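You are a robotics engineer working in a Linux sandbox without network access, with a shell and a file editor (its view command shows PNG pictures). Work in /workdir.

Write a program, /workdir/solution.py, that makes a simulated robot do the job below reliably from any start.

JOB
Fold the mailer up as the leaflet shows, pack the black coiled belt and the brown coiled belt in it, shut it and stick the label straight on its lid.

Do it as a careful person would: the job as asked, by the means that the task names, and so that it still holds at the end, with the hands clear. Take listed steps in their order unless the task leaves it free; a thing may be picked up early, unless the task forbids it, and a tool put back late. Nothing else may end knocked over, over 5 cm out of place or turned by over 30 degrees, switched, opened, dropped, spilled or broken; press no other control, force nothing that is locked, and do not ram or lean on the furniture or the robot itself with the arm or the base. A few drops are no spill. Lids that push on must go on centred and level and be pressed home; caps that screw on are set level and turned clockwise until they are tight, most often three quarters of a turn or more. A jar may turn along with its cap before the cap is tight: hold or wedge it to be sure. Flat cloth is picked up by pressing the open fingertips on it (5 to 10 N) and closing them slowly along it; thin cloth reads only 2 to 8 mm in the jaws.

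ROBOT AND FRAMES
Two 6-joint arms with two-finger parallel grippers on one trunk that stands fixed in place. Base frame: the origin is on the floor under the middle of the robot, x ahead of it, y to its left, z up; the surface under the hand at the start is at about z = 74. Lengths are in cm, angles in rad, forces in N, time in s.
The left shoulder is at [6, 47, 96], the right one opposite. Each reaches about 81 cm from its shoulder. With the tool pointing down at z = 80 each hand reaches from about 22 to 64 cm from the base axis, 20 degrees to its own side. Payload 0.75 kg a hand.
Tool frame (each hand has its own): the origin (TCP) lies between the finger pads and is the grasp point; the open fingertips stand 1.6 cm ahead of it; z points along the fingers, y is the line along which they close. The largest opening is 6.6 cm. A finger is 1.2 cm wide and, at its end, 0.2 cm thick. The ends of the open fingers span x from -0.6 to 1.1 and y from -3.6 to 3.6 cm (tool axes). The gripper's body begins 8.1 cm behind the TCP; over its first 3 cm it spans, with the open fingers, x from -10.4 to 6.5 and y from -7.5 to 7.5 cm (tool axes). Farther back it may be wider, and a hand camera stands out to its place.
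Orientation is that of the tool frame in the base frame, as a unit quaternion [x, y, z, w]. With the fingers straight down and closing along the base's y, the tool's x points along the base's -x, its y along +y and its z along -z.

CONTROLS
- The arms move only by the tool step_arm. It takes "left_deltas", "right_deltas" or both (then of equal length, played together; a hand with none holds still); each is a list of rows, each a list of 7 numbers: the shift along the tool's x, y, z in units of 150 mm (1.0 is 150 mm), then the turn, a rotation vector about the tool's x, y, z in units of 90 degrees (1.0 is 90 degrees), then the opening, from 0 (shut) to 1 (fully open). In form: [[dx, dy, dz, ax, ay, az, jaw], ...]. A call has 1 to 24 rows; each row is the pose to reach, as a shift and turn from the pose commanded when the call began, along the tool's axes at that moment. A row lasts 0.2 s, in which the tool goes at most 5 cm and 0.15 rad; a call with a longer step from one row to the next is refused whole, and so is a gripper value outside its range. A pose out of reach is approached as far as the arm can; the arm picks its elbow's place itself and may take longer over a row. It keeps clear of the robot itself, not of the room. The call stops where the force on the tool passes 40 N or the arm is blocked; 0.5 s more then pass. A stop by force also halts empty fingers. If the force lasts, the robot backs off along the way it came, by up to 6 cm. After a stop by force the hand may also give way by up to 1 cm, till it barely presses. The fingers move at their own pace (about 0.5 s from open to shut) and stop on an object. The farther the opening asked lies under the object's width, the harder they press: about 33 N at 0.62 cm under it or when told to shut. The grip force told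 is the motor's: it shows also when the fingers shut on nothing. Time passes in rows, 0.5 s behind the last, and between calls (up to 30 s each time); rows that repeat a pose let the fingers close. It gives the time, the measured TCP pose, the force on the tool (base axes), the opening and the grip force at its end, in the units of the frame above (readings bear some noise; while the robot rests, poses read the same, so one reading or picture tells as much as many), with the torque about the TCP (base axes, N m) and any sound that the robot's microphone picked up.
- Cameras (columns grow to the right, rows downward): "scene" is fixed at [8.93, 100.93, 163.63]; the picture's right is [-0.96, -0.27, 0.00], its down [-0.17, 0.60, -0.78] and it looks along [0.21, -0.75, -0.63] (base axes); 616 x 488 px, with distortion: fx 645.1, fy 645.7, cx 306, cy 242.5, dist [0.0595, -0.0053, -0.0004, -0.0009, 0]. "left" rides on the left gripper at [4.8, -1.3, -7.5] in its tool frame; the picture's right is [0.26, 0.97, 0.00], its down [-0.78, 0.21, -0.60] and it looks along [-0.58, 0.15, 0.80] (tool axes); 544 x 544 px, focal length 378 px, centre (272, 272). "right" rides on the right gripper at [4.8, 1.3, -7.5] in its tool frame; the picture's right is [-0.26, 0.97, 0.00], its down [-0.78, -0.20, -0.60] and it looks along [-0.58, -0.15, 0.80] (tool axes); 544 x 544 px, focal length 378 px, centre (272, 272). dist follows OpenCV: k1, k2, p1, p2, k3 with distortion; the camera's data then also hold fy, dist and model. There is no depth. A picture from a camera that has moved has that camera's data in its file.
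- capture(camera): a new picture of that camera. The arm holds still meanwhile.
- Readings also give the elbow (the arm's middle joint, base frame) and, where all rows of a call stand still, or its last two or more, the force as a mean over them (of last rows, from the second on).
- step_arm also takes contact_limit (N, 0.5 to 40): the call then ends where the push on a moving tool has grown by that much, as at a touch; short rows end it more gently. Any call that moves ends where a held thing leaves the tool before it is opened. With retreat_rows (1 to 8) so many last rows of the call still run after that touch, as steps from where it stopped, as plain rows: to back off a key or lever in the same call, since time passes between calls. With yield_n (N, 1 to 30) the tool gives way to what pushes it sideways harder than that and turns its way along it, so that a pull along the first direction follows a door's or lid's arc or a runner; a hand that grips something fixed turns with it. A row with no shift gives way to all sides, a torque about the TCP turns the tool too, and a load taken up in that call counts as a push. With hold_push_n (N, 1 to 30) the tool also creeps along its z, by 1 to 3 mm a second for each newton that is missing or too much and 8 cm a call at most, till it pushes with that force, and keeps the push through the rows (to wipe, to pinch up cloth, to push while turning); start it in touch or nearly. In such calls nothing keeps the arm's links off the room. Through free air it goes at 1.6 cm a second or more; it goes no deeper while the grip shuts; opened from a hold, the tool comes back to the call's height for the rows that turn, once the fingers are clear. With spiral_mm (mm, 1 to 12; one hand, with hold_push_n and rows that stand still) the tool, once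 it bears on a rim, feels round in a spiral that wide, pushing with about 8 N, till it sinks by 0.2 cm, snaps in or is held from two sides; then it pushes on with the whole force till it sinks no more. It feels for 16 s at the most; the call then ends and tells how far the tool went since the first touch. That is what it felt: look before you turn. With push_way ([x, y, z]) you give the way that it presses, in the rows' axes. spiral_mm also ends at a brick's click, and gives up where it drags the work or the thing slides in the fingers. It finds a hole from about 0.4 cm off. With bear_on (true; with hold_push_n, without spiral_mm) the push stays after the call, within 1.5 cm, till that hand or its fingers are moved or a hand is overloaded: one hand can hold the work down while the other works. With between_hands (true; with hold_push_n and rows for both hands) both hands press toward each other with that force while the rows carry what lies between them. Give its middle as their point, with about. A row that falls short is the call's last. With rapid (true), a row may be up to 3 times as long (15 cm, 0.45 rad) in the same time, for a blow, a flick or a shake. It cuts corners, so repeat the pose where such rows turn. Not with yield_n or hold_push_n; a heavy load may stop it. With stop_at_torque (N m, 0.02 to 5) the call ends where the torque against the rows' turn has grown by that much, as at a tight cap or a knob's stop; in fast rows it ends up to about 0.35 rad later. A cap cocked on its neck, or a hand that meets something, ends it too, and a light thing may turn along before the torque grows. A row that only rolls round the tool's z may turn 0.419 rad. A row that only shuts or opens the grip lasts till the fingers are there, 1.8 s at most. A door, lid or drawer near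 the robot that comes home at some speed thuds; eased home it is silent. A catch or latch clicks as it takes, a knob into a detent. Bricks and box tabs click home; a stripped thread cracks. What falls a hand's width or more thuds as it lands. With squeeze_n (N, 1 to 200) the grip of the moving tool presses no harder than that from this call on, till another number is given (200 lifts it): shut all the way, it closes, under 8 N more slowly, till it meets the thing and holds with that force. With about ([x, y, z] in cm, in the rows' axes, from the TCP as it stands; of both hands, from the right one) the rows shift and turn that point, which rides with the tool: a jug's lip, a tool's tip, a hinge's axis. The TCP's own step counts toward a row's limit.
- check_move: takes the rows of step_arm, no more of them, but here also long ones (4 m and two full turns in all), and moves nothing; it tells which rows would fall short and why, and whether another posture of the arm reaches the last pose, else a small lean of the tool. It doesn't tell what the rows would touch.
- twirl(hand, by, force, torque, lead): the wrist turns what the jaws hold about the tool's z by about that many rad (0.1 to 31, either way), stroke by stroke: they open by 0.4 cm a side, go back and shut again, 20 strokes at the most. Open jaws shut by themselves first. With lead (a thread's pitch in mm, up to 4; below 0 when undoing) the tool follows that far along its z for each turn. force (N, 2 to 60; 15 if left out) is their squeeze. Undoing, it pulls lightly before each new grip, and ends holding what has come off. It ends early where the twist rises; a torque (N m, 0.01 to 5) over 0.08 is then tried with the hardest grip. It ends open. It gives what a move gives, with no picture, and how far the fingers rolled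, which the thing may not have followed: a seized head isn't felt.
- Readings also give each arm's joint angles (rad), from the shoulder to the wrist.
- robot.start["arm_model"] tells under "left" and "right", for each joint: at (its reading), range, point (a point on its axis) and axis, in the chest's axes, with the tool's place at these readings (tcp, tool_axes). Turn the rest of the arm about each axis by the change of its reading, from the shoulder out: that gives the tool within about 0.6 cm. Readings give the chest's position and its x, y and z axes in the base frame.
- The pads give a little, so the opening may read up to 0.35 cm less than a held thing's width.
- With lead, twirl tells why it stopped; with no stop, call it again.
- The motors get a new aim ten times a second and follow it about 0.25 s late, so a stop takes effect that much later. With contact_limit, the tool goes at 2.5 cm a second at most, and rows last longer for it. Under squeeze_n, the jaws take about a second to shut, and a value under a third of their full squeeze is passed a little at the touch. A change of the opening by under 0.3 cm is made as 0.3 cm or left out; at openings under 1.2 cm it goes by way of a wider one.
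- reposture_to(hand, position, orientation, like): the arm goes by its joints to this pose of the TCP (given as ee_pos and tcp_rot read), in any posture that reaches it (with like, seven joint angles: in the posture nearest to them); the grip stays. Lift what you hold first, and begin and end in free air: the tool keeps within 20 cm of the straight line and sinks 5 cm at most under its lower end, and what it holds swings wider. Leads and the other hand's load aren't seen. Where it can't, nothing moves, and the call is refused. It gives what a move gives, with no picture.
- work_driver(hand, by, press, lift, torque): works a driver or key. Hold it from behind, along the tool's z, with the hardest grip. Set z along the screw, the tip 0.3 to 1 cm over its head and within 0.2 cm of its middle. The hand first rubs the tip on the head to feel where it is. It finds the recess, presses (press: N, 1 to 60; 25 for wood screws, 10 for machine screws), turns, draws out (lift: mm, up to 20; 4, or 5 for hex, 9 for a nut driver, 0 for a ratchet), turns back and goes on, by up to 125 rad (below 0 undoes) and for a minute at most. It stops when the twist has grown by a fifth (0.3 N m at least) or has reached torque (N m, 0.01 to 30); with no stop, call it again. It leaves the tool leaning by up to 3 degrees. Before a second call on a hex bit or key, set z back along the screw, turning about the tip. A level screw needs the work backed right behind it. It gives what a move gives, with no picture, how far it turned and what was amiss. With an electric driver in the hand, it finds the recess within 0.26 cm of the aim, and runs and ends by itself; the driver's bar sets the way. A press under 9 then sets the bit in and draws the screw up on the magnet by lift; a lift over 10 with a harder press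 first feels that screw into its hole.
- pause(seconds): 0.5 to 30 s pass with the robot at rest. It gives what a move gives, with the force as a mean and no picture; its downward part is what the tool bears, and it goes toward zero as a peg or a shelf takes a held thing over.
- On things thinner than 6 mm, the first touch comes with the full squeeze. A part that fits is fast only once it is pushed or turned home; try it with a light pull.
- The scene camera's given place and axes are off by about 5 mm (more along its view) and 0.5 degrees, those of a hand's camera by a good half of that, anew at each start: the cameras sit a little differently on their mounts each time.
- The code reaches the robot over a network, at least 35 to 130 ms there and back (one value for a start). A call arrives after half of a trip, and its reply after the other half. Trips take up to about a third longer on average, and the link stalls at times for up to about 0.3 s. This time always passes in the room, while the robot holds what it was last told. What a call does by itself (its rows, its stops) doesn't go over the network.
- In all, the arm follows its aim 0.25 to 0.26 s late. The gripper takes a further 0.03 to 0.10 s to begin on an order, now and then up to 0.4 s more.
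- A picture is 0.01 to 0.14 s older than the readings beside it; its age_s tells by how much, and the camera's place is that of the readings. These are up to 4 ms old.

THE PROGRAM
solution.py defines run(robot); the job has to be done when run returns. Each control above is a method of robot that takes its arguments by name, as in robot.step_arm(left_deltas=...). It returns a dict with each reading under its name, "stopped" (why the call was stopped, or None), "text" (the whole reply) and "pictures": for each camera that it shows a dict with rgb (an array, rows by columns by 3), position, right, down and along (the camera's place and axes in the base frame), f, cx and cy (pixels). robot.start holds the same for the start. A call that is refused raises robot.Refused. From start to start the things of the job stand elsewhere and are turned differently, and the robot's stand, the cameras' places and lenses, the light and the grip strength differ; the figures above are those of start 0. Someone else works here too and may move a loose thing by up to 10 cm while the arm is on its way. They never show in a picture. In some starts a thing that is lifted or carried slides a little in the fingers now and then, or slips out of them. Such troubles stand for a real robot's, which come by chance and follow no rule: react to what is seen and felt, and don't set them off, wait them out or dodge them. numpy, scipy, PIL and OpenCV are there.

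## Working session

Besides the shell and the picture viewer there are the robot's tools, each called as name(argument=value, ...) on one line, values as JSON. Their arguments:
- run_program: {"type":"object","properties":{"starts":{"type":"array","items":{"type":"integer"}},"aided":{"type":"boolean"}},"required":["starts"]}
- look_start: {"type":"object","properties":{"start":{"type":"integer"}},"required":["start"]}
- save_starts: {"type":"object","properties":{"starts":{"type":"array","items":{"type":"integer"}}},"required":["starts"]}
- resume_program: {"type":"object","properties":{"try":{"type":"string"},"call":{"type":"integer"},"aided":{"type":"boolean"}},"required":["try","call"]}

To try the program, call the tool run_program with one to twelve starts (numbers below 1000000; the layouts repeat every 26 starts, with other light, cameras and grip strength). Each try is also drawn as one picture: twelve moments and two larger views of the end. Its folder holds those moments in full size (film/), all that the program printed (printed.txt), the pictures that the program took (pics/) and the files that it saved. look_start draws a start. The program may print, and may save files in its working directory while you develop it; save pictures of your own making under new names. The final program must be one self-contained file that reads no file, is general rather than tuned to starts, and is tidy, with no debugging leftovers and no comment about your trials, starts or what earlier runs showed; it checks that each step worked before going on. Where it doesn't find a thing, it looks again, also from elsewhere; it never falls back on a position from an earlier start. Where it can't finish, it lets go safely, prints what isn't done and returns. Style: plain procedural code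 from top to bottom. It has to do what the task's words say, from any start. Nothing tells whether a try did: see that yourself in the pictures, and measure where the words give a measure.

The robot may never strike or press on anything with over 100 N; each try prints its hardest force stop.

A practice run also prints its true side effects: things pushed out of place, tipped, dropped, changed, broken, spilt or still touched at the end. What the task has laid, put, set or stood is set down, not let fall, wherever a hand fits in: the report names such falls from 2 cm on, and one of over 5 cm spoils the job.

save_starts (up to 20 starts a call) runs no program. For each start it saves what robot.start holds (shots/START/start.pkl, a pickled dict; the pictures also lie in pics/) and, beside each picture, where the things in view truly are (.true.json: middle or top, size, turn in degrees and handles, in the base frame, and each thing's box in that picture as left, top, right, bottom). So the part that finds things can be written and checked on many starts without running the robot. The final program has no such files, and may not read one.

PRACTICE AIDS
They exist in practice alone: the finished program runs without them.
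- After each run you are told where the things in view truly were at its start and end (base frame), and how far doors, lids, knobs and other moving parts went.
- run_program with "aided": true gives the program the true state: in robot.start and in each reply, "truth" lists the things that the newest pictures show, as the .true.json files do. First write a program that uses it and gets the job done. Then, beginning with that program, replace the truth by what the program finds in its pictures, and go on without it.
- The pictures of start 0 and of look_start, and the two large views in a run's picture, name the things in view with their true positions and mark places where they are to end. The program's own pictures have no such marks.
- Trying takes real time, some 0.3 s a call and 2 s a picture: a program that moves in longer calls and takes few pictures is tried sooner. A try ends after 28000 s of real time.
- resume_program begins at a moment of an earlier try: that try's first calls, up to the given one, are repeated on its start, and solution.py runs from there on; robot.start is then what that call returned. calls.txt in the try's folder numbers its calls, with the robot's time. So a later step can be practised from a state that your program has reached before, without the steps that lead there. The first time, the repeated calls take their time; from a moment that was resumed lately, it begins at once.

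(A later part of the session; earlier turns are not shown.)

```bash
cd /workdir && cat src/d_hold.py src/e_fold.py
```

```text
# ---------------------------------------------------------------- holding and sliding the mailer

def lowest(R):
    """How far the lowest corner of a fingertip lies under its middle."""
    return 0.48 * abs(R[2, 0]) + 0.28 * abs(R[2, 1])


def raised(pose, by):
    return pose._replace(p=pose.p + by * Z, push=np.zeros(3))


def travel(h, pose, height=None):
    """Go to a pose through free air, turning the wrist the way that its joints allow."""
    first = S[h]['goal']
    q0, q1 = inverse(h, first.p, first.R), inverse(h, pose.p, pose.R)
    way = []
    for t in np.linspace(0, 1, 7)[1:-1]:
        way.append(between(first, pose, t)._replace(R=forward(h, q0 + (q1 - q0) * t)[1]))
    if height is not None:
        way = [raised(p, max(0, TABLE + height - p.p[2])) for p in [first] + way + [pose]]
    return move(step=4, **{h: way + [pose]})


def touch_down(h, point, R, jaw, finger=0):
    """Set a fingertip on the surface at a point; returns the height at which it reads there."""
    level = np.array([point[0], point[1], point[2] + lowest(R)])
    move(**{h: at(h, level + 1.4 * Z, R, jaw, finger)})
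    move(step=0.4, **{h: at(h, level - 0.35 * Z, R, jaw, finger)})
    return tip(h, finger)[2]


def hold(h, x, y, R, force=22):
    """Press the mailer on the table with the shut fingers."""
    travel(h, at(h, [x, y, 9], R))
    held(h, x, y, R)
    z = touch_down(h, [x, y, CARD], R, 0.0)
    move(**{h: at(h, [x, y, z], R, push=-force * Z)})


def lift_off(h, height=9.0):
    goal = S[h]['goal']
    unheld(h)
    move(**{h: [raised(goal, 0), raised(goal, 1), raised(goal, height)]})


def slide(h, box):
    """Drag the mailer with the hand that presses it."""
    old, goal = np.array(S['box']), S[h]['goal']
    p, R = true_pose(h)
    spot, heading = to_box(p + TIP_Z * R[:, 2]), R[:, 1]
    local, axes = to_box(goal.p), box_axes().T @ goal.R
    way = []
    for t in np.linspace(0, 1, 9)[1:]:
        S['box'] = old + t * (box - old)
        way.append(goal._replace(p=to_base(local), R=box_axes() @ axes))
    move(step=0.8, **{h: way})
    p, R = true_pose(h)
    angle = old[2] + wrap(np.arctan2(R[1, 1], R[0, 1]) - np.arctan2(heading[1], heading[0]))
    S['box'] = np.r_[(p + TIP_Z * R[:, 2] - rot(2, angle) @ spot)[:2], angle]


# ---------------------------------------------------------------- getting under a flat panel

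def pitched(out, pitch, side=0):
    """Tool axes that close along `out` and lean that way, and which finger is then the outer one."""
    finger = -1 if out[0] < -0.5 else 1
    along = out * sin(pitch) + Z * cos(pitch)
    return frame(-along * cos(side) - np.cross(Z, out) * sin(side), finger * (out * cos(pitch) - Z * sin(pitch))), finger


def pry(h, foot, out, reach, top, force=15):
    """Lift a panel by the friction of a finger pad that presses on its edge; returns the angle it got to.

    `foot` lies under the crease, and the edge lies `reach` from it along `out`.
    """
    foot = np.array([*foot, 0.0])
    R, finger = pitched(out, 5)
    travel(h, at(h, foot + (reach + 0.7) * out + 8 * Z, R, 1.0, finger))
    level = touch_down(h, foot + (reach + 0.7) * out, R, 1.0, finger)

    def on_arc(a, r, push=(0, 0, 0)):
        return at(h, foot + r * cos(a) * out + (level + r * sin(a)) * Z, R, 1.0, finger, push)

    def found():
        d = tip(h, finger) - foot - level * Z
        return np.degrees(np.arctan2(d[2], d @ out)), np.hypot(d[2], d @ out)
    move(step=0.3, **{h: [on_arc(0, reach - 0.1, -f * out - 10 * Z) for f in (force / 2, force)]})
    angle, radius = found()
    print('   pry in', round(radius - reach, 2), end=' ')
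    for a in np.arange(14, top + 7, 10):
        move(step=0.5, **{h: on_arc(a, radius - 0.1, 3 * Z - force * (cos(a) * out + sin(a) * Z))})
        if found()[1] < radius - 0.7 and not dry():
            break
        angle = found()[0]
    print('angle', round(angle, 1), 'r', round(found()[1] - radius, 2))
    move(step=1, **{h: [on_arc(a, radius + 0.3), on_arc(a, radius + 1.3), on_arc(40, reach + 2.5)]})
    return angle


def scoop(h, foot, out, reach, pitch, depth, side=0, jaw=1.0):
    """Run the outer finger under a lifted edge and raise the panel till it lies on the pad."""
    foot = np.array([*foot, 0.0])
    R, finger = pitched(out, pitch, side)
    travel(h, at(h, foot + (reach + 0.8) * out + 5 * Z, R, jaw, finger))
    level = touch_down(h, foot + (reach + 0.8) * out, R, jaw, finger)
    along = sin(pitch) * out + cos(pitch) * Z
    way = [at(h, foot + (reach - 0.3) * out + level * Z, R, jaw, finger, -3 * Z)]
    for a in np.linspace(0, 90 - pitch, 7)[1:]:
        edge = foot + reach * (cos(a) * out + sin(a) * Z) + CARD / 2 * Z
        under = min(depth, (edge[2] - level) / cos(pitch))
        way.append(at(h, edge - under * along - 0.4 * (1 - a / (90 - pitch)) * out, R, jaw, finger))
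    move(step=0.6, **{h: way})


# ---------------------------------------------------------------- bending panels

def own(h, name):
    """A panel's full name; of a pair, the one on this hand's side is meant."""
    return name if name in PANELS else h + ' ' + name


def bent(h, fold):
    return {**S['fold'], **{own(h, name): a for name, a in fold.items()}}


def spot(h, name, point, fold=None):
    """Where a point of the flat blank is at these crease angles, in the terms of `at`."""
    return mirror(h) @ folded(own(h, name), mirror(h) @ point, bent(h, fold or {}))


def axes(h, name, fold=None):
    """How a panel is turned at these crease angles, in the terms of `at`."""
    return mirror(h) @ panel_pose(own(h, name), bent(h, fold or {}))[0] @ mirror(h)


def stages(h, folds, parts=6):
    """Crease angles at small steps from the present ones through these."""
    steps, last = [], {name: S['fold'].get(own(h, name), 0) for fold in folds for name in fold}
    for fold in folds:
        steps += [{name: a + u * (fold.get(name, a) - a) for name, a in last.items()}
                  for u in np.linspace(0, 1, parts + 1)[1:]]
        last = steps[-1]
    return steps


def bend(h, name, folds, pose_for, step=1.5):
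    """Move the hand as `pose_for` says while the creases go through these angles."""
    steps = stages(h, folds)
    way = [pose_for(fold) for fold in steps]
    for pose, fold in zip(way, steps):
        check_fold(h, pose, bent(h, fold), (own(h, name),))
    S['fold'] = bent(h, steps[-1])
    return move(step=step, **{h: way})


def pinched(h, name, point, R, jaw=0.0):
    """For `bend`: the hand keeps its place and its axes on a panel."""
    return lambda fold: at(h, spot(h, name, point, fold), axes(h, name, fold) @ R, jaw)


def let_go(h, jaw=0.3, back=5):
    goal = S[h]['goal']._replace(jaw=jaw, push=np.zeros(3))
    move(**{h: [goal, goal, goal._replace(p=goal.p - back * goal.R[:, 2])]})


def wait(seconds):
    S['reply'] = S['robot'].pause(seconds=seconds)


# ---------------------------------------------------------------- folding

def raise_back_wall(h):
    S['tag'] = 'back pry'
    hold(OTHER[h], 7.6, 3, leaning(-5, 35), force=28)
    pry(h, [7.6, 8.48], Y, 4.57, 45, force=12)
    S['moving'] = (own(h, 'back ear'),)
    scoop(h, [7.4, 8.48], Y, 4.57, 35, 3.0, side=-35)
    S['fold'][own(h, 'back ear')] = 55
    grip = pinched(h, 'back ear', [7.4, 10.05, CARD / 2], frame([-sin(35), -cos(35), 0], -Z))
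    move(step=1.2, rest=1, **{h: grip({})})
    lift_off(OTHER[h], 6)
    travel(OTHER[h], park_pose(OTHER[h]))
    S['tag'] = 'back raise'
    bend(h, 'back ear', [{'back': 45, 'back ear': 30}, {'back': 75, 'back ear': 10}], grip)
    old, way = S['box'], []
    for u in np.linspace(0, 1, 5)[1:]:
        S['box'] = old + u * (np.array([41, 0, 0]) - old)
        way.append(grip({}))
    move(step=1, **{h: way})
    bend(h, 'back ear', [{'back': 106, 'back ear': 5}], grip)
    wait(10)
    bend(h, 'back ear', [{'back': 62, 'back ear': 20}], grip)
    let_go(h)
    S['moving'] = ()


def overfold_back_wall(h, top):
    S['tag'] = 'back over'
    name, rest = own(h, 'back ear'), S['fold']['back']
    R, point = frame([-sin(30), -cos(30), 0], -Z), np.array([8.4, 10.05, CARD / 2])
    grip, opened = pinched(h, 'back ear', point, R), pinched(h, 'back ear', point, R, 0.45)
    travel(h, pinched(h, 'back ear', point - 5.5 * R[:, 2], R, 0.45)({}))
    S['moving'] = (name,)
    move(step=1.2, rest=1, **{h: [opened({}), grip({}), grip({})]})
    bend(h, 'back ear', [{'back': 90, 'back ear': -12}, {'back': top, 'back ear': -60}], grip)
    angles('over', (OTHER[h], 'scene')); print(force(h))
    wait(10)
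    bend(h, 'back ear', [{'back': 88, 'back ear': -15}], grip)
    let_go(h)
    S['moving'] = ()


def pry_front_wall(h):
    S['tag'] = 'front pry'; S['region'] = ([-2, 0, 2], [2, 4])
    hold(OTHER[h], 0, 3, leaning(0, 40, 0), force=30)
    pry(h, [-5.15, -2.2], -X, 5.85, 40, force=15)
    S['fold']['front'] = 10
    lift_off(h, 8)
    lift_off(OTHER[h], 8)


def overfold_front_wall(h, top):
    S['tag'] = 'front over'; S['region'] = ([1.5, 2.5, 3.5], [5, 7])
    y = 2.5
    hold(OTHER[h], 2.5, 6, leaning(0, 40, 0))
    R, finger = pitched(-X, 20)
    travel(h, at(h, [-11.9, y, 5], R, 0.5, finger))
    level = touch_down(h, [-11.9, y, 0], R, 0.5, finger)
    move(step=0.4, **{h: at(h, [-10.8, y, level], R, 0.5, finger, -3 * Z)})

    def pushing(fold, force=1):
        a = fold['front']
        point = spot(h, 'front', [-5.15 - np.interp(a, [8, 30, 60], [5.6, 5.0, 4.5]), y, -0.1], fold)
        return at(h, point, R, 0.5, finger, force * a / 25 * axes(h, 'front', fold)[:, 2])
    bend(h, 'front', [{'front': 30}, {'front': 60}, {'front': top}], pushing, step=0.8)
    angles('front top', (h,))
    wait(10)
    bend(h, 'front', [{'front': 90}, {'front': 65}], lambda fold: pushing(fold, 0))
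    S['fold']['front'] = 88
    lift_off(h, 8)
    lift_off(OTHER[h], 8)


def fold_ear(h, wall):
    name, R = wall + ' ear', leaning(0, 42)
    x = 8.0 if wall == 'back' else -8.0

    def pushing(fold):
        return at(h, spot(h, name, [x, 11.8, -0.7], fold), R)
    rest = S['fold'].get(own(h, name), 0)
    start = pushing({name: rest - 15})
    outside = start._replace(p=start.p - 5 * start.R[:, 2])
    travel(h, outside, 9)
    move(**{h: start})
    S['fold'][own(h, name)] = rest - 15
    bend(h, name, [{name: 60}, {name: 125}], pushing, step=1)
    angles('ear top', (h,))
    wait(8)
    bend(h, name, [{name: 55}], pushing)
    S['fold'][own(h, name)] = 70
    let_go(h, 0.0)


def roll_side_wall(h):
    x = -2.4
    pry(h, [x, 15.4], Y, 5.4, 45, force=12)
    S['moving'] = (own(h, 'inner'),)
    scoop(h, [x, 15.4], Y, 5.4, 45, 2.0, jaw=0.6)
    S['fold'][own(h, 'inner')] = 45
    angles('scooped', (h,))

    def lifting(fold):
        lean = np.interp(fold['outer'], [0, 90], [45, 20])
        return at(h, spot(h, 'inner', [x, 18.8, -0.1], fold), leaning(0, lean), 0.6, 1)
    bend(h, 'inner', [{'outer': 40, 'top': 10, 'inner': 25}, {'outer': 88, 'top': 25, 'inner': 25}], lifting)
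    angles('lifted', (h,))
    wait(5)
    bend(h, 'inner', [{'outer': 35, 'top': 8, 'inner': 20}], lifting)
    let_go(h, 0.6, 4)
    angles('eased', (h,))
    S['fold'].update({own(h, 'outer'): 45})
    S['moving'] = ()

    def rolling(fold):
        a = sum(fold.values())
        point = spot(h, 'inner', [x, 19.2, -0.1], fold)
        jaw = 1.0 if a < 195 else (9.2 - point[1]) / GAP
        return at(h, point, leaning(0, np.interp(a, [60, 180], [15, 0])), jaw, -1)
    S['fold'] = bent(h, {'outer': 35})
    start = rolling({'outer': 35, 'top': 8, 'inner': 20})
    S['fold'] = bent(h, {'outer': 45})
    travel(h, start._replace(p=start.p + 2.5 * SIDE[h] * box_axes()[:, 1]))
    for fold in ({'outer': 88, 'top': 25, 'inner': 25}, {'outer': 90, 'top': 45, 'inner': 45},
                 {'outer': 90, 'top': 60, 'inner': 60}, {'outer': 90, 'top': 80, 'inner': 80}):
        bend(h, 'inner', [fold], rolling, step=1)
        angles('rolling %d' % sum(fold.values()), (h,))
    move(rest=3, **{h: at(h, [x, 8.48, 2.2], leaning(0, 0))})
    S['fold'] = bent(h, {'top': 90, 'inner': 90})
    angles('squeezed', (h, 'scene')); print(S['reply'][h + '_finger_gap'])
    let_go(h, 0.4, 7)
```

```bash
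cd /workdir && cat src/b_vision.py src/c_setup.py
```

```text
# ---------------------------------------------------------------- cameras

MOUNT = np.array([4.82, -1.28, -7.48]), turn([-0.5436, -0.4184, 1.264])
FINGER_OUTLINES = (np.array([(100, 171.5), (149, 165), (154.8, 166.5), (152.5, 200), (128, 245)]),
                   np.array([(440, 254), (393.5, 225.5), (391, 225.3), (376.5, 253), (385, 303)]))
HALF_OUTLINE = np.array([
    (-9.97, 0), (-10.1, 0.52), (-10.5, 0.92), (-11.0, 1.05), (-11.0, 8.48), (-10.78, 8.5), (-10.63, 10.7),
    (-9.25, 13.05), (-5.9, 13.05), (-5.5, 12.7), (-5.25, 12.7), (-5.25, 14.6), (-4.85, 14.6), (-4.55, 20.8),
    (-0.9, 20.8), (-0.75, 21.15), (0.75, 21.15), (0.9, 20.8), (4.55, 20.8), (4.85, 14.6), (5.25, 14.6),
    (5.25, 12.7), (5.5, 12.7), (5.9, 13.05), (9.25, 13.05), (10.63, 10.7), (10.78, 8.5), (11.25, 7.75),
    (11.65, 9.2), (12.25, 10.1), (13.0, 10.9), (14.1, 11.75), (15.4, 12.55), (18.4, 12.55), (20.05, 7.75),
    (20.85, 7.75), (20.85, 7.2), (24.2, 7.2), (25.0, 7.0), (25.6, 6.55), (26.0, 5.9), (26.1, 5.3), (26.1, 0)])
OUTLINE = np.vstack([HALF_OUTLINE, (HALF_OUTLINE * [1, -1])[-2:0:-1]])


def mount(h, cal):
    """Place and axes of a hand's camera in its tool frame."""
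    c, R = MOUNT
    if h == 'right':
        c, R = c * [1, -1, 1], np.diag([1, -1, 1]) @ R @ np.diag([-1, 1, 1])
    return c + cal[6:9], turn(cal[9:12]) @ R


def place_camera(view, cal):
    """Set a hand picture's camera from its joint readings and a calibration."""
    p, R = forward(view['name'], view['q'] + joint_error(cal, view['q']))
    c, axes = mount(view['name'], cal)
    view['place'], view['axes'] = p + R @ c, R @ axes


def look(name):
    """A new picture with its camera, a grey image and a measure of how card-coloured it is."""
    reply = S['robot'].capture(camera=name)
    pic = reply['pictures'][name]
    rgb = cv2.GaussianBlur(pic['rgb'].astype(np.float32), (0, 0), 0.8)
    view = dict(name=name, rgb=rgb, grey=rgb.mean(2), warm=rgb[..., 0] - rgb[..., 2],
                f=np.array([pic['f'], pic.get('fy', pic['f'])]), centre=np.array([pic['cx'], pic['cy']]) - 0.5,
                dist=pic.get('dist'), place=np.array(pic['position']),
                axes=np.column_stack([pic['right'], pic['down'], pic['along']]))
    if name in HANDS:
        view['q'] = read_joints(name)
        view['jaw'] = S['reply'][name + '_finger_gap'] / GAP
        place_camera(view, S[name]['cal'])
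    keep(view, reply)
    return view


def project(view, points):
    Q = (points - view['place']) @ view['axes']
    xy = Q[..., :2] / np.maximum(Q[..., 2:], 1e-3)
    if view['dist'] is not None:
        k1, k2, p1, p2, k3 = view['dist']
        xy = np.clip(xy, -1.5, 1.5)
        x, y = xy[..., 0], xy[..., 1]
        r2 = x * x + y * y
        g = 1 + r2 * (k1 + r2 * (k2 + r2 * k3))
        xy = np.stack([x * g + 2 * p1 * x * y + p2 * (r2 + 2 * x * x),
                       y * g + p1 * (r2 + 2 * y * y) + 2 * p2 * x * y], -1)
    return view['centre'] + view['f'] * xy


def sample(image, uv, order=1):
    return map_coordinates(image, [uv[..., 1], uv[..., 0]], order=order, mode='constant')


def placed(points, box):
    return points @ rot(2, box[2]).T + [box[0], box[1], TABLE]


def along_outline(polygon, step, shortest):
    """Points along a clockwise polygon with their outward normals."""
    points, normals = [], []
    for a, b in zip(polygon, np.roll(polygon, -1, 0)):
        length = np.linalg.norm(b - a)
        if length >= shortest:
            d = (b - a) / length
            n = max(1, int((length - 0.3) / step))
            for t in (np.arange(n) + 0.5) / n:
                points.append([*(a + d * (0.15 + t * (length - 0.3))), CARD])
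                normals.append([-d[1], d[0], 0])
    return np.array(points), np.array(normals)


RIM, RIM_OUT = along_outline(OUTLINE, 0.35, 0.9)


def find_edges(view, points, outward, reach):
    """Near each model point, where the card's colour ends: usable ones, pixels, pixel normals."""
    u = project(view, points)
    t = project(view, points + 0.05 * np.cross([0, 0, 1], outward)) - u
    n = np.column_stack([t[:, 1], -t[:, 0]]) / (np.linalg.norm(t, axis=1, keepdims=True) + 1e-9)
    n *= np.sign(((project(view, points + 0.05 * outward) - u) * n).sum(1))[:, None]
    s = np.arange(-reach - 1.5, reach + 1.6, 0.5)
    profile = sample(view['warm'], u[:, None] + s[None, :, None] * n[:, None])
    drop, s = profile[:, :-6] - profile[:, 6:], s[3:-3]
    k = np.clip((drop * (1 - 0.3 * (s / reach) ** 2)).argmax(1), 1, len(s) - 2)
    a, b, c = (drop[np.arange(len(k)), k + d] for d in (-1, 0, 1))
    edge = u + (s[k] + 0.25 * np.clip((a - c) / np.minimum(a - 2 * b + c, -1e-6), -1, 1))[:, None] * n
    inside = sample(view['grey'], edge - 4 * n)
    good = ((b > 0.09 * inside) & (inside > 25) & (sample(view['grey'], edge + 9 * n) > 0.5 * inside)
            & ((points - view['place']) @ view['axes'][:, 2] > 3))
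    return good, edge, n


def match_blank(view, box):
    """Match the flat blank's outline in one picture whose camera may be some degrees off."""
    view = dict(view)
    points, outward = placed(RIM, box), RIM_OUT @ rot(2, box[2]).T
    share = view['warm'] / (view['grey'] + 20)
    card = (share > 0.17).astype(np.float32)
    bare = ((share < 0.12) & (view['grey'] > 50)).astype(np.float32)
    axes, best = view['axes'], (-1, None)
    for a in np.radians(np.arange(-8, 8.1)):
        for b in np.radians(np.arange(-8, 8.1)):
            view['axes'] = axes @ turn([a, b, 0])
            score = (sample(card, project(view, points - 0.6 * outward), 0)
                     * sample(bare, project(view, points + 0.6 * outward), 0)).sum()
            best = max(best, (score, view['axes']), key=lambda x: x[0])
    view['axes'] = best[1]
    for reach in (30, 22, 15, 10, 6, 4, 3):
        good, edge, n = find_edges(view, points, outward, reach)
        if good.sum() < 30:
            return None
        axes, place = view['axes'], view['place']

        def misfit(v):
            view['axes'], view['place'] = axes @ turn(v[:3]), place + v[3:]
            return np.r_[((project(view, points[good]) - edge[good]) * n[good]).sum(1), v[3:] * reach / 12]
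        left = misfit(least_squares(misfit, np.zeros(6), loss='cauchy', f_scale=reach / 5).x)[:-3]
    close = np.flatnonzero(good)[abs(left) < 1.5]
    if len(close) < 50 or len(close) < 0.7 * good.sum():
        return None
    return RIM[close], edge[close], n[close]


def find_fingertips(h, views):
    """The pixels of the two open fingertips, from pictures with different backgrounds."""
    grey = np.minimum(np.mean([v['grey'] for v in views], 0), 110)
    if h == 'right':
        grey = grey[:, ::-1]
    found = []
    for sign, outline in zip((1, -1), FINGER_OUTLINES):
        points, normals = [], []
        for a, b in zip(outline[:-1], outline[1:]):
            length = np.linalg.norm(b - a)
            if length > 10:
                d = (b - a) / length
                points += [a + d * t for t in np.linspace(3, length - 3, 12)]
                normals += [sign * np.array([d[1], -d[0]])] * 12
        shift = np.zeros(2)
        for span in (np.arange(-40, 41.0), np.arange(-1, 1.01, 0.1)):
            shifts = shift + np.stack(np.meshgrid(span, span), -1).reshape(-1, 2)
            uv, n = shifts[:, None] + np.array(points), 1.2 * np.array(normals)
            contrast = (sample(grey, uv + n) - sample(grey, uv - n)).reshape(len(shifts), 3, -1).mean(2)
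            shift = shifts[np.sqrt(np.maximum(contrast, 0)).sum(1).argmax()]
        found.append(outline[2:4].mean(0) + shift)
    if h == 'right':
        found = [[grey.shape[1] - 1 - u, v] for u, v in found[::-1]]
    return np.array(found)


def fit_arms(views):
    """Joint offsets and camera mounts of both arms, and the blank's place, from its outline."""
    tips = {h: find_fingertips(h, [v for v in views if v['name'] == h]) for h in HANDS}
    views = [v for v in views if v['match'] is not None]
    spread = np.r_[[0.03] * 6, [0.3] * 3, [0.006] * 3, [0.008] * 2]
    scale = np.r_[spread, spread, 2, 2, 0.1]
    start = np.r_[np.zeros(28), S['box']]
    start[[13, 27]] = 0.01

    def misfit(v):
        cal = {'left': v[:14], 'right': v[14:28]}
        parts = [(v - start) / scale]
        for view in views:
            place_camera(view, cal[view['name']])
            points, edge, n = view['match']
            parts.append(((project(view, placed(points, v[28:])) - edge) * n).sum(1) / 3)
        for h in HANDS:
            place, axes = mount(h, cal[h])
            ends = np.array([[TIP_X, -3.28, TIP_Z], [TIP_X, 3.28, TIP_Z]])
            parts.append((project({**views[0], 'place': place, 'axes': axes}, ends) - tips[h]).ravel() / 0.7)
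        return np.concatenate(parts)
    fit = least_squares(misfit, start, x_scale=scale, loss='soft_l1')
    S['left']['cal'], S['right']['cal'], S['box'] = fit.x[:14], fit.x[14:28], fit.x[28:]
    return 3 * np.median(abs(misfit(fit.x)[31:]))


# ---------------------------------------------------------------- getting ready

def park_pose(h):
    return Pose(np.array([27.0, 36.0 * SIDE[h], 101.0]), DOWN, 1.0)


def viewing_pose(h, target, distance, lean, roll):
    """A pose whose camera looks at a point, the fingers leaning by (x, y) and rolled."""
    R = frame([lean[0], lean[1], -1], [-sin(roll), cos(roll), 0])
    return Pose(target - R @ (np.array([4.8, 0, -7.5]) + distance * unit([-0.42, 0, 0.9])), R, 1.0)


def calibration_poses(h):
    """Some well spread poses from which the hand sees much of the blank's outline."""
    rng = np.random.default_rng(0)
    poses = []
    while len(poses) < 250:
        target = to_base([rng.uniform(-3, 16), rng.uniform(-11, 11), 0])
        pose = viewing_pose(h, target, rng.uniform(20, 32), rng.uniform(-0.7, 0.7, 2), rng.uniform(-100, 100))
        p, R = pose[:2]
        if (slack(h, p, R) > 0.15 and abs(inverse(h, p, R)[3]) < 1.3 and 86 < p[2] < 98 and 27 < p[0] < 50
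                and (p - 20 * R[:, 2])[0] > 26):
            poses.append(pose)
    joints = np.array([inverse(h, pose.p, pose.R) for pose in poses]) * [2, 2, 1.5, 1, 1, 0.6]
    chosen = [int(np.argmin(np.linalg.norm(joints - joints.mean(0), axis=1)))]
    while len(chosen) < 7:
        chosen.append(int(np.argmax(np.linalg.norm(joints[:, None] - joints[chosen], axis=2).min(1))))
    return [poses[i] for i in sorted(chosen, key=lambda i: joints[i, 5])]


def calibrate():
    views = []
    for h in HANDS:
        for pose in calibration_poses(h):
            move(step=4, **{h: pose})
            views.append(look(h))
            views[-1]['match'] = match_blank(views[-1], S['box'])
        move(step=4, **{h: park_pose(h)})
    misfit = fit_arms(views)
    print('calibrated', misfit, [0 if v['match'] is None else len(v['match'][0]) for v in views], S['box'])
    for h in HANDS:
        S[h]['goal'] = Pose(*forward(h, S[h]['q'] + joint_error(S[h]['cal'], S[h]['q'])), 1.0)
        print(h, np.degrees(S[h]['cal'][:6]), S[h]['cal'][6:9], np.degrees(S[h]['cal'][9:]))
```

```bash
cd /workdir && cat src/z_dev.py dev/dry.py dev/search.py dev/e7.py dev/e8.py
```

```text
import pickle, time
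from scipy.spatial import cKDTree
np.set_printoptions(precision=2, suppress=True, linewidth=160)
LOG, MOVES, WARNED = [], [], set()
NAMES = {'front': 'front wall', 'back': 'back wall', 'lid': 'lid', 'tuck': 'tuck flap'}
for _h in HANDS:
    NAMES.update({_h + ' ' + a: _h + ' ' + b for a, b in (('front ear', 'front ear'), ('back ear', 'back ear'), ('wing', 'lid wing'), ('outer', 'outer wall'), ('top', 'wall top'), ('inner', 'inner wall'))})
def dry(): return 'DRY' in globals()
def warn(kind, who, *rest):
    if (kind, who, S.get('tag')) not in WARNED: print('  !!', kind, S.get('tag'), who, *rest)
    WARNED.add((kind, who, S.get('tag')))
def keep(view, reply):
    if reply.get('truth'): S['truth'] = reply['truth']
    LOG.append(dict(name=view['name'], rgb=reply['pictures'][view['name']]['rgb'], view={k: v for k, v in view.items() if k not in ('rgb', 'grey', 'warm')}, fold=dict(S['fold']),
                    truth=reply.get('truth'), box=np.array(S.get('box', [0, 0, 0])), tag=S.get('tag'), t=S['reply']['time_s'], hands={h: (*true_pose(h), S['reply'][h+'_finger_gap']/GAP) for h in HANDS}))
def note(reply):
    MOVES.append({h: dict(sent=S[h]['sent'], read=read_pose(h), F=reply[h+'_contact_force'], T=reply[h+'_torque'], goal=tuple(S[h]['goal']), true=true_pose(h), stopped=reply['stopped'] or any('out of reach' in k for k in reply), way=S[h]['way'].copy(), tag=S.get('tag')) for h in HANDS})
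    if reply.get('truth'): S['truth'] = reply['truth']
    for k in reply:
        if k not in S['robot'].start and not any(w in k for w in ('mean force', 'joints allow', 'truth', 'stops so far')):
            if 'reach' in k: warn('REACH', k[:5], str(reply[k])[:120], 't=%.0f' % reply['time_s'])
            else: print('  **', S.get('tag'), 't=%.0f' % reply['time_s'], k, ':', str(reply[k])[:90])
def T():
    return {t['name']: t for t in S.get('truth') or S['robot'].start.get('truth') or []}
def now(name):
    return T().get('mailer ' + NAMES[name], {}).get('now', np.nan)
def true_box():
    m = T()['mailer']; return np.array([*m['centre'][:2], np.radians(m['yaw'] + 90)])
def short(n): return ''.join(w[0] for w in n.split()) if ' ' in n else n
def angles(tag='', cams=(), take=False):
    """print the true angles; take: adopt them and the box pose"""
    if not S.get('truth') or dry(): return
    seen = dict(T())
    for c in cams:
        look(c); seen.update(T())
    m = seen.get('mailer'); f = {n: seen['mailer ' + k]['now'] for n, k in NAMES.items() if 'mailer ' + k in seen}
    g = S.get('gauge', np.array([0.24, -0.27, -0.003]))
    print(tag, 't=%.0f' % S['reply']['time_s'], '(%.1f %.1f %.1f y%d t%d)' % (*to_box(m['centre'] + np.r_[g[:2], 0]), m['yaw'] + 90 - np.degrees(S['box'][2]), m['tilt']) if m else '',
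          ' '.join('%s=%.0f' % (short(n), a) for n, a in f.items() if abs(a) > 0.9))
    if take:
        S['fold'].update(f)
        if m: S['box'] = np.array([*m['centre'][:2], np.radians(m['yaw'] + 90)]) + g
def force(h):
    return mirror(h) @ box_axes().T @ np.array(S['reply'][h + '_contact_force'])
def save_state(name):
    d = {k: (dict(v, goal=tuple(v['goal'])) if k in HANDS else v) for k, v in S.items() if k not in ('robot', 'reply')}
    pickle.dump(d, open(name + '.pkl', 'wb'))
    print('STATE', name, 'at time', S['reply']['time_s'])
def load_state(path):
    S.update(pickle.load(open(path, 'rb')))
    for h in HANDS: S[h]['goal'] = Pose(*S[h]['goal'])
def dump():
    pickle.dump(LOG, open('log.pkl', 'wb')); pickle.dump(MOVES, open('moves.pkl', 'wb'))
def _frustum(a, b, d=0.8):
    a, b = np.array(a, float), np.array(b, float); out = []
    n = max(2, int(abs(a[4] - b[4]) / d) + 1)
    for k, t in enumerate(np.linspace(0, 1, n)):
        x0, x1, y0, y1, z = a + t * (b - a)
        xs = np.linspace(x0, x1, max(2, int(abs(x1 - x0) / d) + 1)); ys = np.linspace(y0, y1, max(2, int(abs(y1 - y0) / d) + 1))
        out += [(x, y, z) for i, x in enumerate(xs) for j, y in enumerate(ys) if k in (0, n - 1) or i in (0, len(xs) - 1) or j in (0, len(ys) - 1)]
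    return np.array(out)
_FING = np.vstack([_frustum((-0.17, 0.79, 0, 0.2, 1.65), (-0.6, 1.1, 0, 0.35, 0.6), 0.5), _frustum((-0.6, 1.1, 0, 0.35, 0.6), (-2.8, 2.8, 0, 2.6, -5), 0.5), _frustum((-2.8, 2.8, 0, 2.6, -5), (-2.8, 2.8, 0, 2.6, -7.4))])
_BODY = np.vstack([_frustum((-2.6, 2.6, -7.6, 7.6, -7.4), (-2.6, 2.6, -7.6, 7.6, -10.3)), _frustum((2.6, 6.5, -3, 3, -7), (2.6, 6.5, -3, 3, -9.5)),
                   _frustum((-11, -2.6, -2.2, 2.2, -9.5), (-11, -2.6, -2.2, 2.2, -13.5)), _frustum((-3.2, 3.2, -3.2, 3.2, -10.3), (-3.2, 3.2, -3.2, 3.2, -23), 1.2)])
def hand_local(jaw):
    f = _FING + [0, jaw * GAP / 2, 0]
    return np.vstack([f, f * [1, -1, 1], _BODY])
def hand_cloud(pose):
    return hand_local(pose.jaw) @ pose.R.T + pose.p
def _panel_points(name):
    poly = np.array(PANELS[name][3], np.float32); lo, hi = poly.min(0), poly.max(0)
    g = np.stack(np.meshgrid(*[np.linspace(a, b, int((b - a) / 0.4) + 2) for a, b in zip(lo, hi)]), -1).reshape(-1, 2)
    g = g[[cv2.pointPolygonTest(poly, tuple(map(float, q)), True) > -0.05 for q in g]]
    return np.c_[g, np.full(len(g), CARD / 2)]
_PANEL_POINTS = {n: _panel_points(n) for n in PANELS}
def box_cloud(fold, skip=()):
    names = [n for n in PANELS if n not in skip]
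    return np.vstack([folded(n, _PANEL_POINTS[n], fold) for n in names]), np.concatenate([[n] * len(_PANEL_POINTS[n]) for n in names])
def check_path(h, path):
    if not dry(): return
    if OTHER[h] in HELD: HELD[OTHER[h]]['hand'] += [hand_cloud(p) for p in path[::-1][::2]]; HELD[OTHER[h]]['box'].append(placed(box_cloud(S['fold'])[0], S['box']))
    s = [slack(h, p, R) for p, R, *j in path]
    if min(s) < 0:
        p, R, *j = path[int(np.argmin(s))]; warn('SLACK', h, round(min(s), 2), p, inverse(h, p, R))
    tree = cKDTree(hand_cloud(S[OTHER[h]]['goal'])); worst = (9, None); low = 9; near = 99; hit = (9, None, None)
    boxed = 'box' in S and not S.pop('checked', False)
    if boxed: pts, names = box_cloud(S['fold'], S.get('moving', ())); box = cKDTree(placed(pts, S['box']))
    for pose in path[::-1][::2]:
        loc = hand_local(pose.jaw); c = loc @ pose.R.T + pose.p; d = tree.query(c, distance_upper_bound=3)[0]
        if d.min() < worst[0]: worst = (d.min(), loc[d.argmin()])
        low = min(low, c[-len(_BODY):, 2].min() - TABLE); near = min(near, np.r_[c[c[:, 2] < 86, 0], 99].min())
        if boxed:
            m = loc[:, 2] < -1.0; d, k = box.query(c[m], distance_upper_bound=2)
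            if d.min() < hit[0]: hit = (d.min(), loc[m][d.argmin()], names[k[d.argmin()]], to_box(pose.p))
    if worst[0] < 0.9: warn('HANDS', h, round(worst[0], 1), 'at tool point', worst[1])
    if low < 0.8: warn('LOW', h, round(low, 1))
    if near < 16.5: warn('BODY', h, round(near, 1))
    if hit[0] < 0.55: warn('BOX', h + ' ' + hit[2], round(hit[0], 1), 'tool point', hit[1], 'tcp', hit[3])
def check_fold(h, pose, fold, skip=()):
    S['checked'] = True
    if not dry(): return
    if OTHER[h] in HELD: HELD[OTHER[h]]['box'].append(placed(box_cloud(fold)[0], S['box']))
    for g, ps, sk in ((h, pose, skip), (OTHER[h], S[OTHER[h]]['goal'], ())):
        pts, names = box_cloud(fold, sk); loc = hand_local(ps.jaw); loc = loc[loc[:, 2] < -1.0]
        d, k = cKDTree(placed(pts, S['box'])).query(loc @ ps.R.T + ps.p, distance_upper_bound=2)
        if d.min() < 0.55: warn('BOX', g + ' ' + names[k[d.argmin()]], round(d.min(), 1), 'tool point', loc[d.argmin()], 'tcp', to_box(ps.p), {short(n): round(a) for n, a in fold.items() if a})
HELD = {}
def held(h, x, y, R):
    if dry(): HELD[h] = dict(x=x, y=y, R=R, tag=S.get('tag'), hand=[], box=[placed(box_cloud(S['fold'])[0], S['box'])], region=S.pop('region', None))
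def _thin(c, d=0.35):
    c = np.vstack(c); return c[np.unique(np.round(c / d).astype(np.int64) @ np.array([1, 4001, 16008001]), return_index=True)[1]]
def unheld(h):
    d = HELD.pop(h, None)
    if not d or not d['hand'] or d['tag'] not in OPT: return
    hand = cKDTree(_thin(d['hand'])); box = _thin(d['box']); box = cKDTree(box[box[:, 2] > TABLE + 0.5] if (box[:, 2] > TABLE + 0.5).any() else box - 50)
    loc = hand_local(0.0)[::2]; body = loc[:, 2] < -7
    def score(x, y, R, floor=-9):
        p = at(h, [x, y, 0.4], R); sl = min(slack(h, p.p, p.R), slack(h, p.p + 8 * Z, p.R)); c = loc @ p.R.T + p.p
        low = c[body, 2].min() - TABLE; near = np.r_[c[c[:, 2] < 86, 0], 99].min()
        if min(sl * 10, low, near - 15.5) <= floor: return -9, None
        a = hand.query(c, distance_upper_bound=4)[0].min(); b = box.query(c, distance_upper_bound=4)[0].min()
        return min(sl * 10, low, near - 15.5, a, b), 'slack %.2f low %.1f x %.0f hand %.1f box %.1f' % (sl, low, near, a, b)
    print('  !! OPT', d['tag'], 'now', score(d['x'], d['y'], d['R'])[1])
    xs, ys = d['region'] or ([d['x']], [d['y']]); out = []; best = 0.3
    for x in xs:
        for y in ys:
            for lx in range(-40, 31, 10):
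                for ly in range(-10, 56, 8):
                    for c in range(-180, 180, 20):
                        v, t = score(x, y, leaning(lx, ly, c), best * 0.7)
                        if t: out.append((min(v, 3) - 0.004 * np.hypot(lx, ly), x, y, lx, ly, c, t)); best = max(best, min(v, 3))
    for i, o in enumerate(sorted(out, reverse=True)[:5]): print('  !! OPT', d['tag'], i, '%.1f' % o[0], '%g, %g, leaning(%d, %d, %d)' % o[1:6], o[6])
OPT = ()
"""dry run: python3 dev/dry.py STATE.pkl | START   (runs solution.py on an ideal robot; prints path warnings)"""
import sys, pickle, numpy as np, os, builtins
from scipy.spatial.transform import Rotation
os.makedirs('/workdir/tmp/dry', exist_ok=True)
arg = sys.argv[1] if sys.argv[1].isdigit() else os.path.abspath(sys.argv[1])
src = open('/workdir/solution.py').read()
class Fake:
    class Refused(Exception): pass
    def __init__(s):
        s.start = pickle.load(open('/workdir/shots/%s/start.pkl' % (arg if arg.isdigit() else 20), 'rb'))
        s.r = dict(s.start); s.pose = {}; s.n = 0; s.pics = 0
        for h in ('left', 'right'):
            s.pose[h] = (np.array(s.r[h + '_ee_pos']), Rotation.from_quat(s.r[h + '_tcp_rot']).as_matrix())
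        if not arg.isdigit():
            d = pickle.load(open(arg, 'rb'))
            for h in ('left', 'right'): s.pose[h] = d[h]['sent']; s.r[h + '_finger_gap'] = d[h]['goal'][2] * 6.59
            s.r['truth'] = d.get('truth')
        s.start = s.reply()
    def reply(s):
        for h in ('left', 'right'):
            s.r[h + '_ee_pos'] = list(s.pose[h][0]); s.r[h + '_tcp_rot'] = list(Rotation.from_matrix(s.pose[h][1]).as_quat())
        s.r['stopped'] = None
        return dict(s.r)
    def step_arm(s, **k):
        s.n += 1
        for h in ('left', 'right'):
            rows = k.get(h + '_deltas')
            if rows:
                p, R = s.pose[h]; a = np.array(rows); prev = np.zeros(7)
                for r in a:
                    if np.linalg.norm(r[:3] - prev[:3]) * 15 > 5 * (3 if k.get('rapid') else 1) or (Rotation.from_rotvec(prev[3:6] * np.pi / 2).inv() * Rotation.from_rotvec(r[3:6] * np.pi / 2)).magnitude() > 0.15 * (3 if k.get('rapid') else 1): print('  !! REFUSED', h)
                    prev = r
                s.pose[h] = (p + R @ a[-1, :3] * 15, R @ Rotation.from_rotvec(a[-1, 3:6] * np.pi / 2).as_matrix()); s.r[h + '_finger_gap'] = a[-1, 6] * 6.59; n = len(a)
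        s.r['time_s'] += 0.2 * n + 0.6
        return s.reply()
    def capture(s, camera):
        s.pics += 1; return s.reply()
    def pause(s, seconds): return s.reply()
os.chdir('/workdir/tmp/dry')
G = {'__name__': 'sol'}
seen = set()
def quiet(*a, **k):
    t = ' '.join(str(x) for x in a)
    if t.startswith('  !!'):
        key = ' '.join(t.split()[:5] if 'SLACK' not in t else t.split()[:4])
        if key in seen: return
        seen.add(key)
    if t.startswith('  !!') or len(sys.argv) > 2: builtins.print(*a, **k)
G['print'] = quiet
exec(compile(src, 'solution.py', 'exec'), G)
G['dump'] = lambda: None; G['DRY'] = True; G['OPT'] = os.environ.get('OPT', '').split(',')
r = Fake(); G['run'](r); [G['unheld'](h) for h in G['HANDS']]; print('dry: calls', r.n, 'pics', r.pics, 'time', round(r.r['time_s']))
"""offline helper: exec(open('dev/search.py').read()); rate(h, poses, folds, skip)"""
import numpy as np, itertools
exec(open('/workdir/solution.py').read())
S['fold']={}; S['box']=np.array([41,0,0.])
_TREES={}
def tree_for(fold,skip):
    key=(tuple(sorted((k,round(v)) for k,v in fold.items())),skip)
    if key not in _TREES: _TREES[key]=cKDTree(box_cloud(fold,skip)[0])
    return _TREES[key]
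def rate(h,poses,folds,skip=(),floor=-9,depth=-1.0):
    q=np.array([inverse(h,p.p,p.R) for p in poses]); sl=min(slack(h,p.p,p.R) for p in poses)
    if len(q)>1 and abs(np.diff(q,axis=0)).max()>2.2: sl=min(sl,-1)
    if sl*10<=floor: return -9,None
    low=near=box=99; who=None
    for p,f in zip(poses,folds):
        loc=hand_local(p.jaw); c=loc@p.R.T+p.p
        low=min(low,c[-len(_BODY):,2].min()-TABLE); near=min(near,np.r_[c[c[:,2]<86,0],99].min())
    if min(low,near-15.5)<=floor: return -9,None
    for p,f in zip(poses,folds):
        loc=hand_local(p.jaw)[::2]; loc=loc[loc[:,2]<depth]; d=tree_for(f,skip).query(to_box(loc@p.R.T+p.p),distance_upper_bound=3)[0]
        if d.min()<box: box=d.min(); who=loc[d.argmin()]
    return min(sl*10,low,near-15.5,box),'slack %.2f low %.1f x %.0f box %.1f %s q3 %s q5 %s'%(sl,low,near,box,who,q[[0,len(q)//2,-1],3],q[[0,len(q)//2,-1],5])
def run(robot):
    begin(robot)
    load_state('/workdir/runs/042_start20/s0.pkl'); h='left'; R=leaning(-15,10)
    f=lambda fold,k=1: at(h,spot(h,'front',[-9.7,2.2,-0.4],fold),R,0,0,k*fold['front']/25*axes(h,'front',fold)[:,2])
    S['tag']='front'
    bend(h,'front',[{'front':75},{'front':130}],f,step=0.8); angles('top',('left',)); wait(10)
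    bend(h,'front',[{'front':90},{'front':55}],lambda fo:f(fo,0)); S['fold']['front']=78; lift_off(h); travel(h,park_pose(h)); 
    slide('right',np.array([34,1,0.05])); lift_off('right'); angles('front',('scene','right'),take=True); save_state('s1')
    raise_back_wall('left'); S['fold']['back']=56; angles('back',('scene','left'),take=True); save_state('s2')
    S['tag']='ears'
    hold('right',0,5,leaning(0,22,140))
    fold_ear('left','front'); fold_ear('left','back'); angles('ears',('scene','left'),take=True); lift_off('right'); save_state('s3')
    S['tag']='side'
    hold('right',-1.5,5,leaning(8,28,125),force=28)
    roll_side_wall('left'); angles('side',('scene','left'),take=True); save_state('s4')
    dump()
def run(robot):
    begin(robot)
    load_state('/workdir/runs/011_start20/cal.pkl'); S['fold']={'back':88,'left back ear':20}; S['box']=np.array([41,0,0.])
    pry_front_wall('left'); overfold_front_wall('left',146)
```

```bash
cd /workdir && ls runs | tail -50 | tr '\n' ' '; ls runs/043_start20 runs/043_start20/film runs/043_start20/pics | head -120; ls tmp | head -50; grep -v "^ *$" runs/043_start20/printed.txt | head -60
```

```text
003_start0 004_start0 005_start19 006_start20 007_start20 008_start20 009_start20 010_start20 010_start23 010_start6 011_start20 012_start20 013_start20 013_start3 014_start20 015_start20 016_start20 017_start20 018_start20 019_start20 020_start20 021_start20 022_start20 023_start20 024_start20 025_start20 026_start20 027_start20 028_start20 029_start20 030_start20 031_start20 032_start20 033_start20 034_start20 035_start20 036_start20 037_start20 038_start20 039_start20 040_start20 041_start20 042_start20 043_start20 runs/043_start20:
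calls.txt
film
film.png
log.pkl
moves.pkl
pics
printed.txt
s1.pkl
s2.pkl
s3.pkl
s4.pkl
solution.py

runs/043_start20/film:
00_79s.png
01_93s.png
02_110s.png
03_124s.png
04_153s.png
05_169s.png
06_200s.png
07_220s.png
08_262s.png
09_281s.png
10_326s.png
11_329s.png

runs/043_start20/pics:
106_left.json
106_left.png
115_scene.json
115_scene.png
116_right.json
116_right.png
148_scene.json
148_scene.png
149_left.json
149_left.png
158_left.json
158_left.png
166_left.json
166_left.png
171_scene.json
171_scene.png
172_left.json
172_left.png
193_left.json
193_left.png
195_left.json
195_left.png
199_left.json
199_left.png
203_left.json
203_left.png
205_left.json
205_left.png
207_left.json
207_left.png
209_left.json
209_left.png
211_left.json
211_left.png
212_scene.json
212_scene.png
214_scene.json
214_scene.png
215_left.json
215_left.png
dry
fits.pkl
k.py
s.png
sheet0.png
sheet1.png
sheet2.png
top t=135 (0.2 -0.5 0.1 y1 t0) front=130
front t=159 (0.7 0.3 0.2 y-1 t0) front=77
STATE s1 at time 159.3
   pry in 0.06 angle 46.1 r 0.04
back t=220 (0.2 -0.2 0.1 y2 t0) front=77 back=56 lbe=18
STATE s2 at time 219.7
ear top t=235 (0.1 0.2 0.1 y0 t0) front=72 back=56 lfe=112 lbe=18
ear top t=253 (0.1 0.2 0.1 y0 t0) front=72 back=51 lfe=66 lbe=114
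ears t=265 (0.1 0.1 0.1 y0 t0) front=72 back=51 lbe=68
STATE s3 at time 268.0
   pry in 0.24 angle 46.6 r -0.39
scooped t=297 (-0.0 -0.1 0.1 y0 t0) front=72 back=51 lfe=66 lbe=67 lo=8 lt=6 li=20
lifted t=302 (-0.0 -0.1 0.1 y0 t0) front=68 back=51 lfe=95 lbe=93 lo=92 lt=11 li=26
eased t=312 (-0.0 -0.1 0.1 y0 t0) front=68 back=51 lfe=70 lo=50 lt=2 li=14
rolling 138 t=318 (-0.0 -0.1 0.1 y0 t0) front=68 back=51 lfe=99 lbe=95 lo=94 lt=10 li=26
rolling 180 t=320 (-0.0 -0.1 0.1 y0 t0) front=68 back=51 lfe=105 lbe=101 lo=96 lt=42 li=37
rolling 210 t=322 (-0.0 -0.1 0.1 y0 t0) front=68 back=52 lfe=101 lbe=98 lo=94 lt=37 li=75
rolling 250 t=324 (-0.0 -0.1 0.1 y0 t0) front=68 back=52 lfe=92 lbe=92 lo=91 lt=22 li=105
squeezed t=326 (-0.0 -0.1 0.1 y0 t0) front=68 back=52 lfe=89 lbe=89 lo=89 lt=20 li=111
2.89
  ** side t=329 stopped in row 5 (left hand) : the held thing left the tool; the commanded pose is now the measured one
side t=329 (-0.0 -0.1 0.1 y0 t0) front=68 back=52 lfe=75 lbe=68 lo=60 lt=25 li=65
STATE s4 at time 328.7
```

View /workdir/start0/pics/000_scene.png

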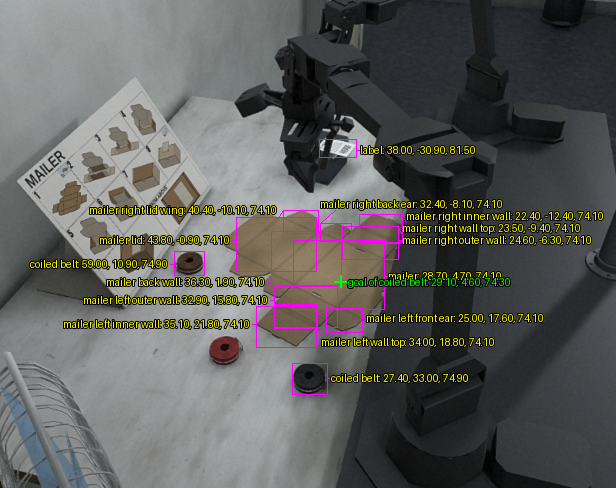

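View /workdir/runs/043_start20/film.png

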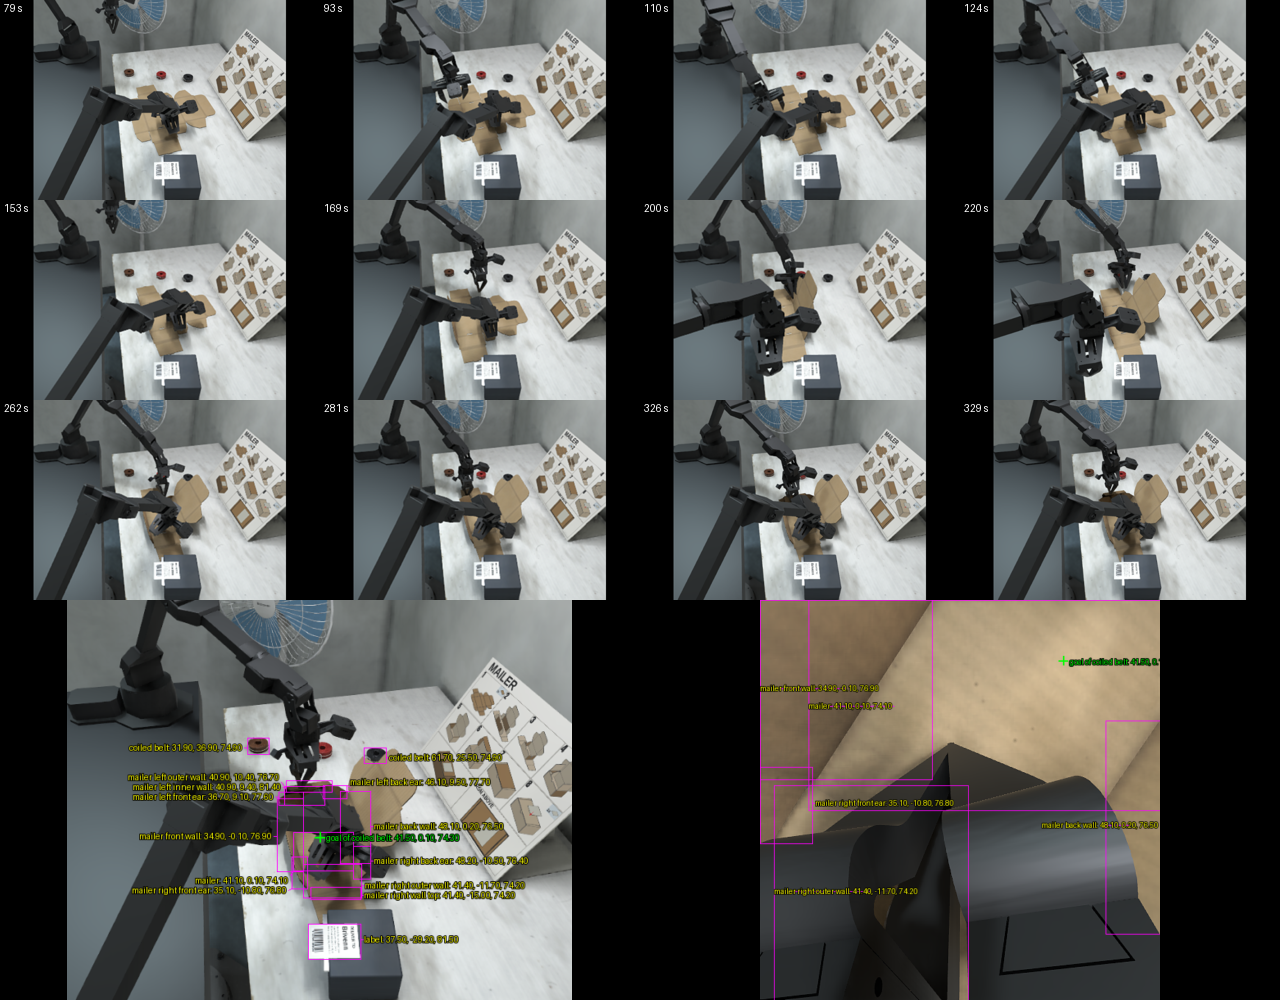

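```bash
cd /workdir && ls runs/005_start19/pics; cat dev/sheet.py; cat runs/043_start20/calls.txt | sed -n '1,5p;60,125p' | cut -c1-150
```

```text
000_left.json
000_left.png
000_right.json
000_right.png
000_scene.json
000_scene.png
004_left.json
004_left.png
006_left.json
006_left.png
008_left.json
008_left.png
011_left.json
011_left.png
013_left.json
013_left.png
015_left.json
015_left.png
017_left.json
017_left.png
020_left.json
020_left.png
import sys,glob
from PIL import Image, ImageDraw
def sheet(files,out,cols=3,scale=1.0,crop=None):
    ims=[Image.open(f).convert('RGB') for f in files]
    if crop: ims=[i.crop(crop) for i in ims]
    w=int(max(i.width for i in ims)*scale);h=int(max(i.height for i in ims)*scale)
    W=Image.new('RGB',(w*cols,h*((len(ims)+cols-1)//cols)))
    for k,(f,i) in enumerate(zip(files,ims)):
        i=i.resize((int(i.width*scale),int(i.height*scale)),Image.LANCZOS)
        ImageDraw.Draw(i).text((3,3),f.split('/')[-1],fill=(255,255,0))
        W.paste(i,(w*(k%cols),h*(k//cols)))
    W.save(out)
if __name__=='__main__':
    sheet(sys.argv[3:],'/workdir/tmp/s.png',int(sys.argv[1]),float(sys.argv[2]))
1 2.0 s step_arm
2 5.3 s step_arm
3 5.4 s capture
4 9.6 s step_arm
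5 9.7 s capture
60 102.1 s step_arm
61 104.0 s step_arm
62 104.1 s capture
63 106.1 s step_arm
64 107.2 s step_arm
65 108.8 s step_arm
66 110.1 s step_arm
67 114.5 s step_arm
68 114.6 s capture
69 115.7 s step_arm
70 115.8 s capture
71 117.1 s step_arm
72 119.3 s step_arm
73 121.2 s step_arm
74 122.4 s step_arm
75 124.1 s step_arm
76 125.5 s step_arm
77 129.8 s step_arm
78 131.0 s step_arm
79 134.7 s step_arm
80 134.8 s capture
81 145.5 s pause
82 148.5 s step_arm
83 150.2 s step_arm
84 153.2 s step_arm
85 157.1 s step_arm
86 159.3 s step_arm
87 159.4 s capture
88 159.6 s capture
89 161.5 s step_arm
90 162.8 s step_arm
91 164.5 s step_arm
92 166.1 s step_arm
93 169.2 s step_arm
94 170.4 s step_arm
95 172.0 s step_arm
96 173.9 s step_arm
97 175.1 s step_arm
98 176.2 s step_arm
99 177.2 s step_arm
100 178.5 s step_arm
101 180.1 s step_arm
102 183.2 s step_arm
103 184.2 s step_arm
104 185.8 s step_arm
105 189.3 s step_arm
106 190.7 s step_arm
107 193.0 s step_arm
108 196.0 s step_arm
109 200.3 s step_arm
110 202.5 s step_arm
111 204.4 s step_arm
112 215.0 s pause
113 218.1 s step_arm
114 219.7 s step_arm
115 219.8 s capture
116 220.0 s capture
117 223.1 s step_arm
118 224.3 s step_arm
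119 225.9 s step_arm
120 227.4 s step_arm
121 230.8 s step_arm
122 231.9 s step_arm
123 234.9 s step_arm
124 235.1 s capture
125 243.7 s pause
```

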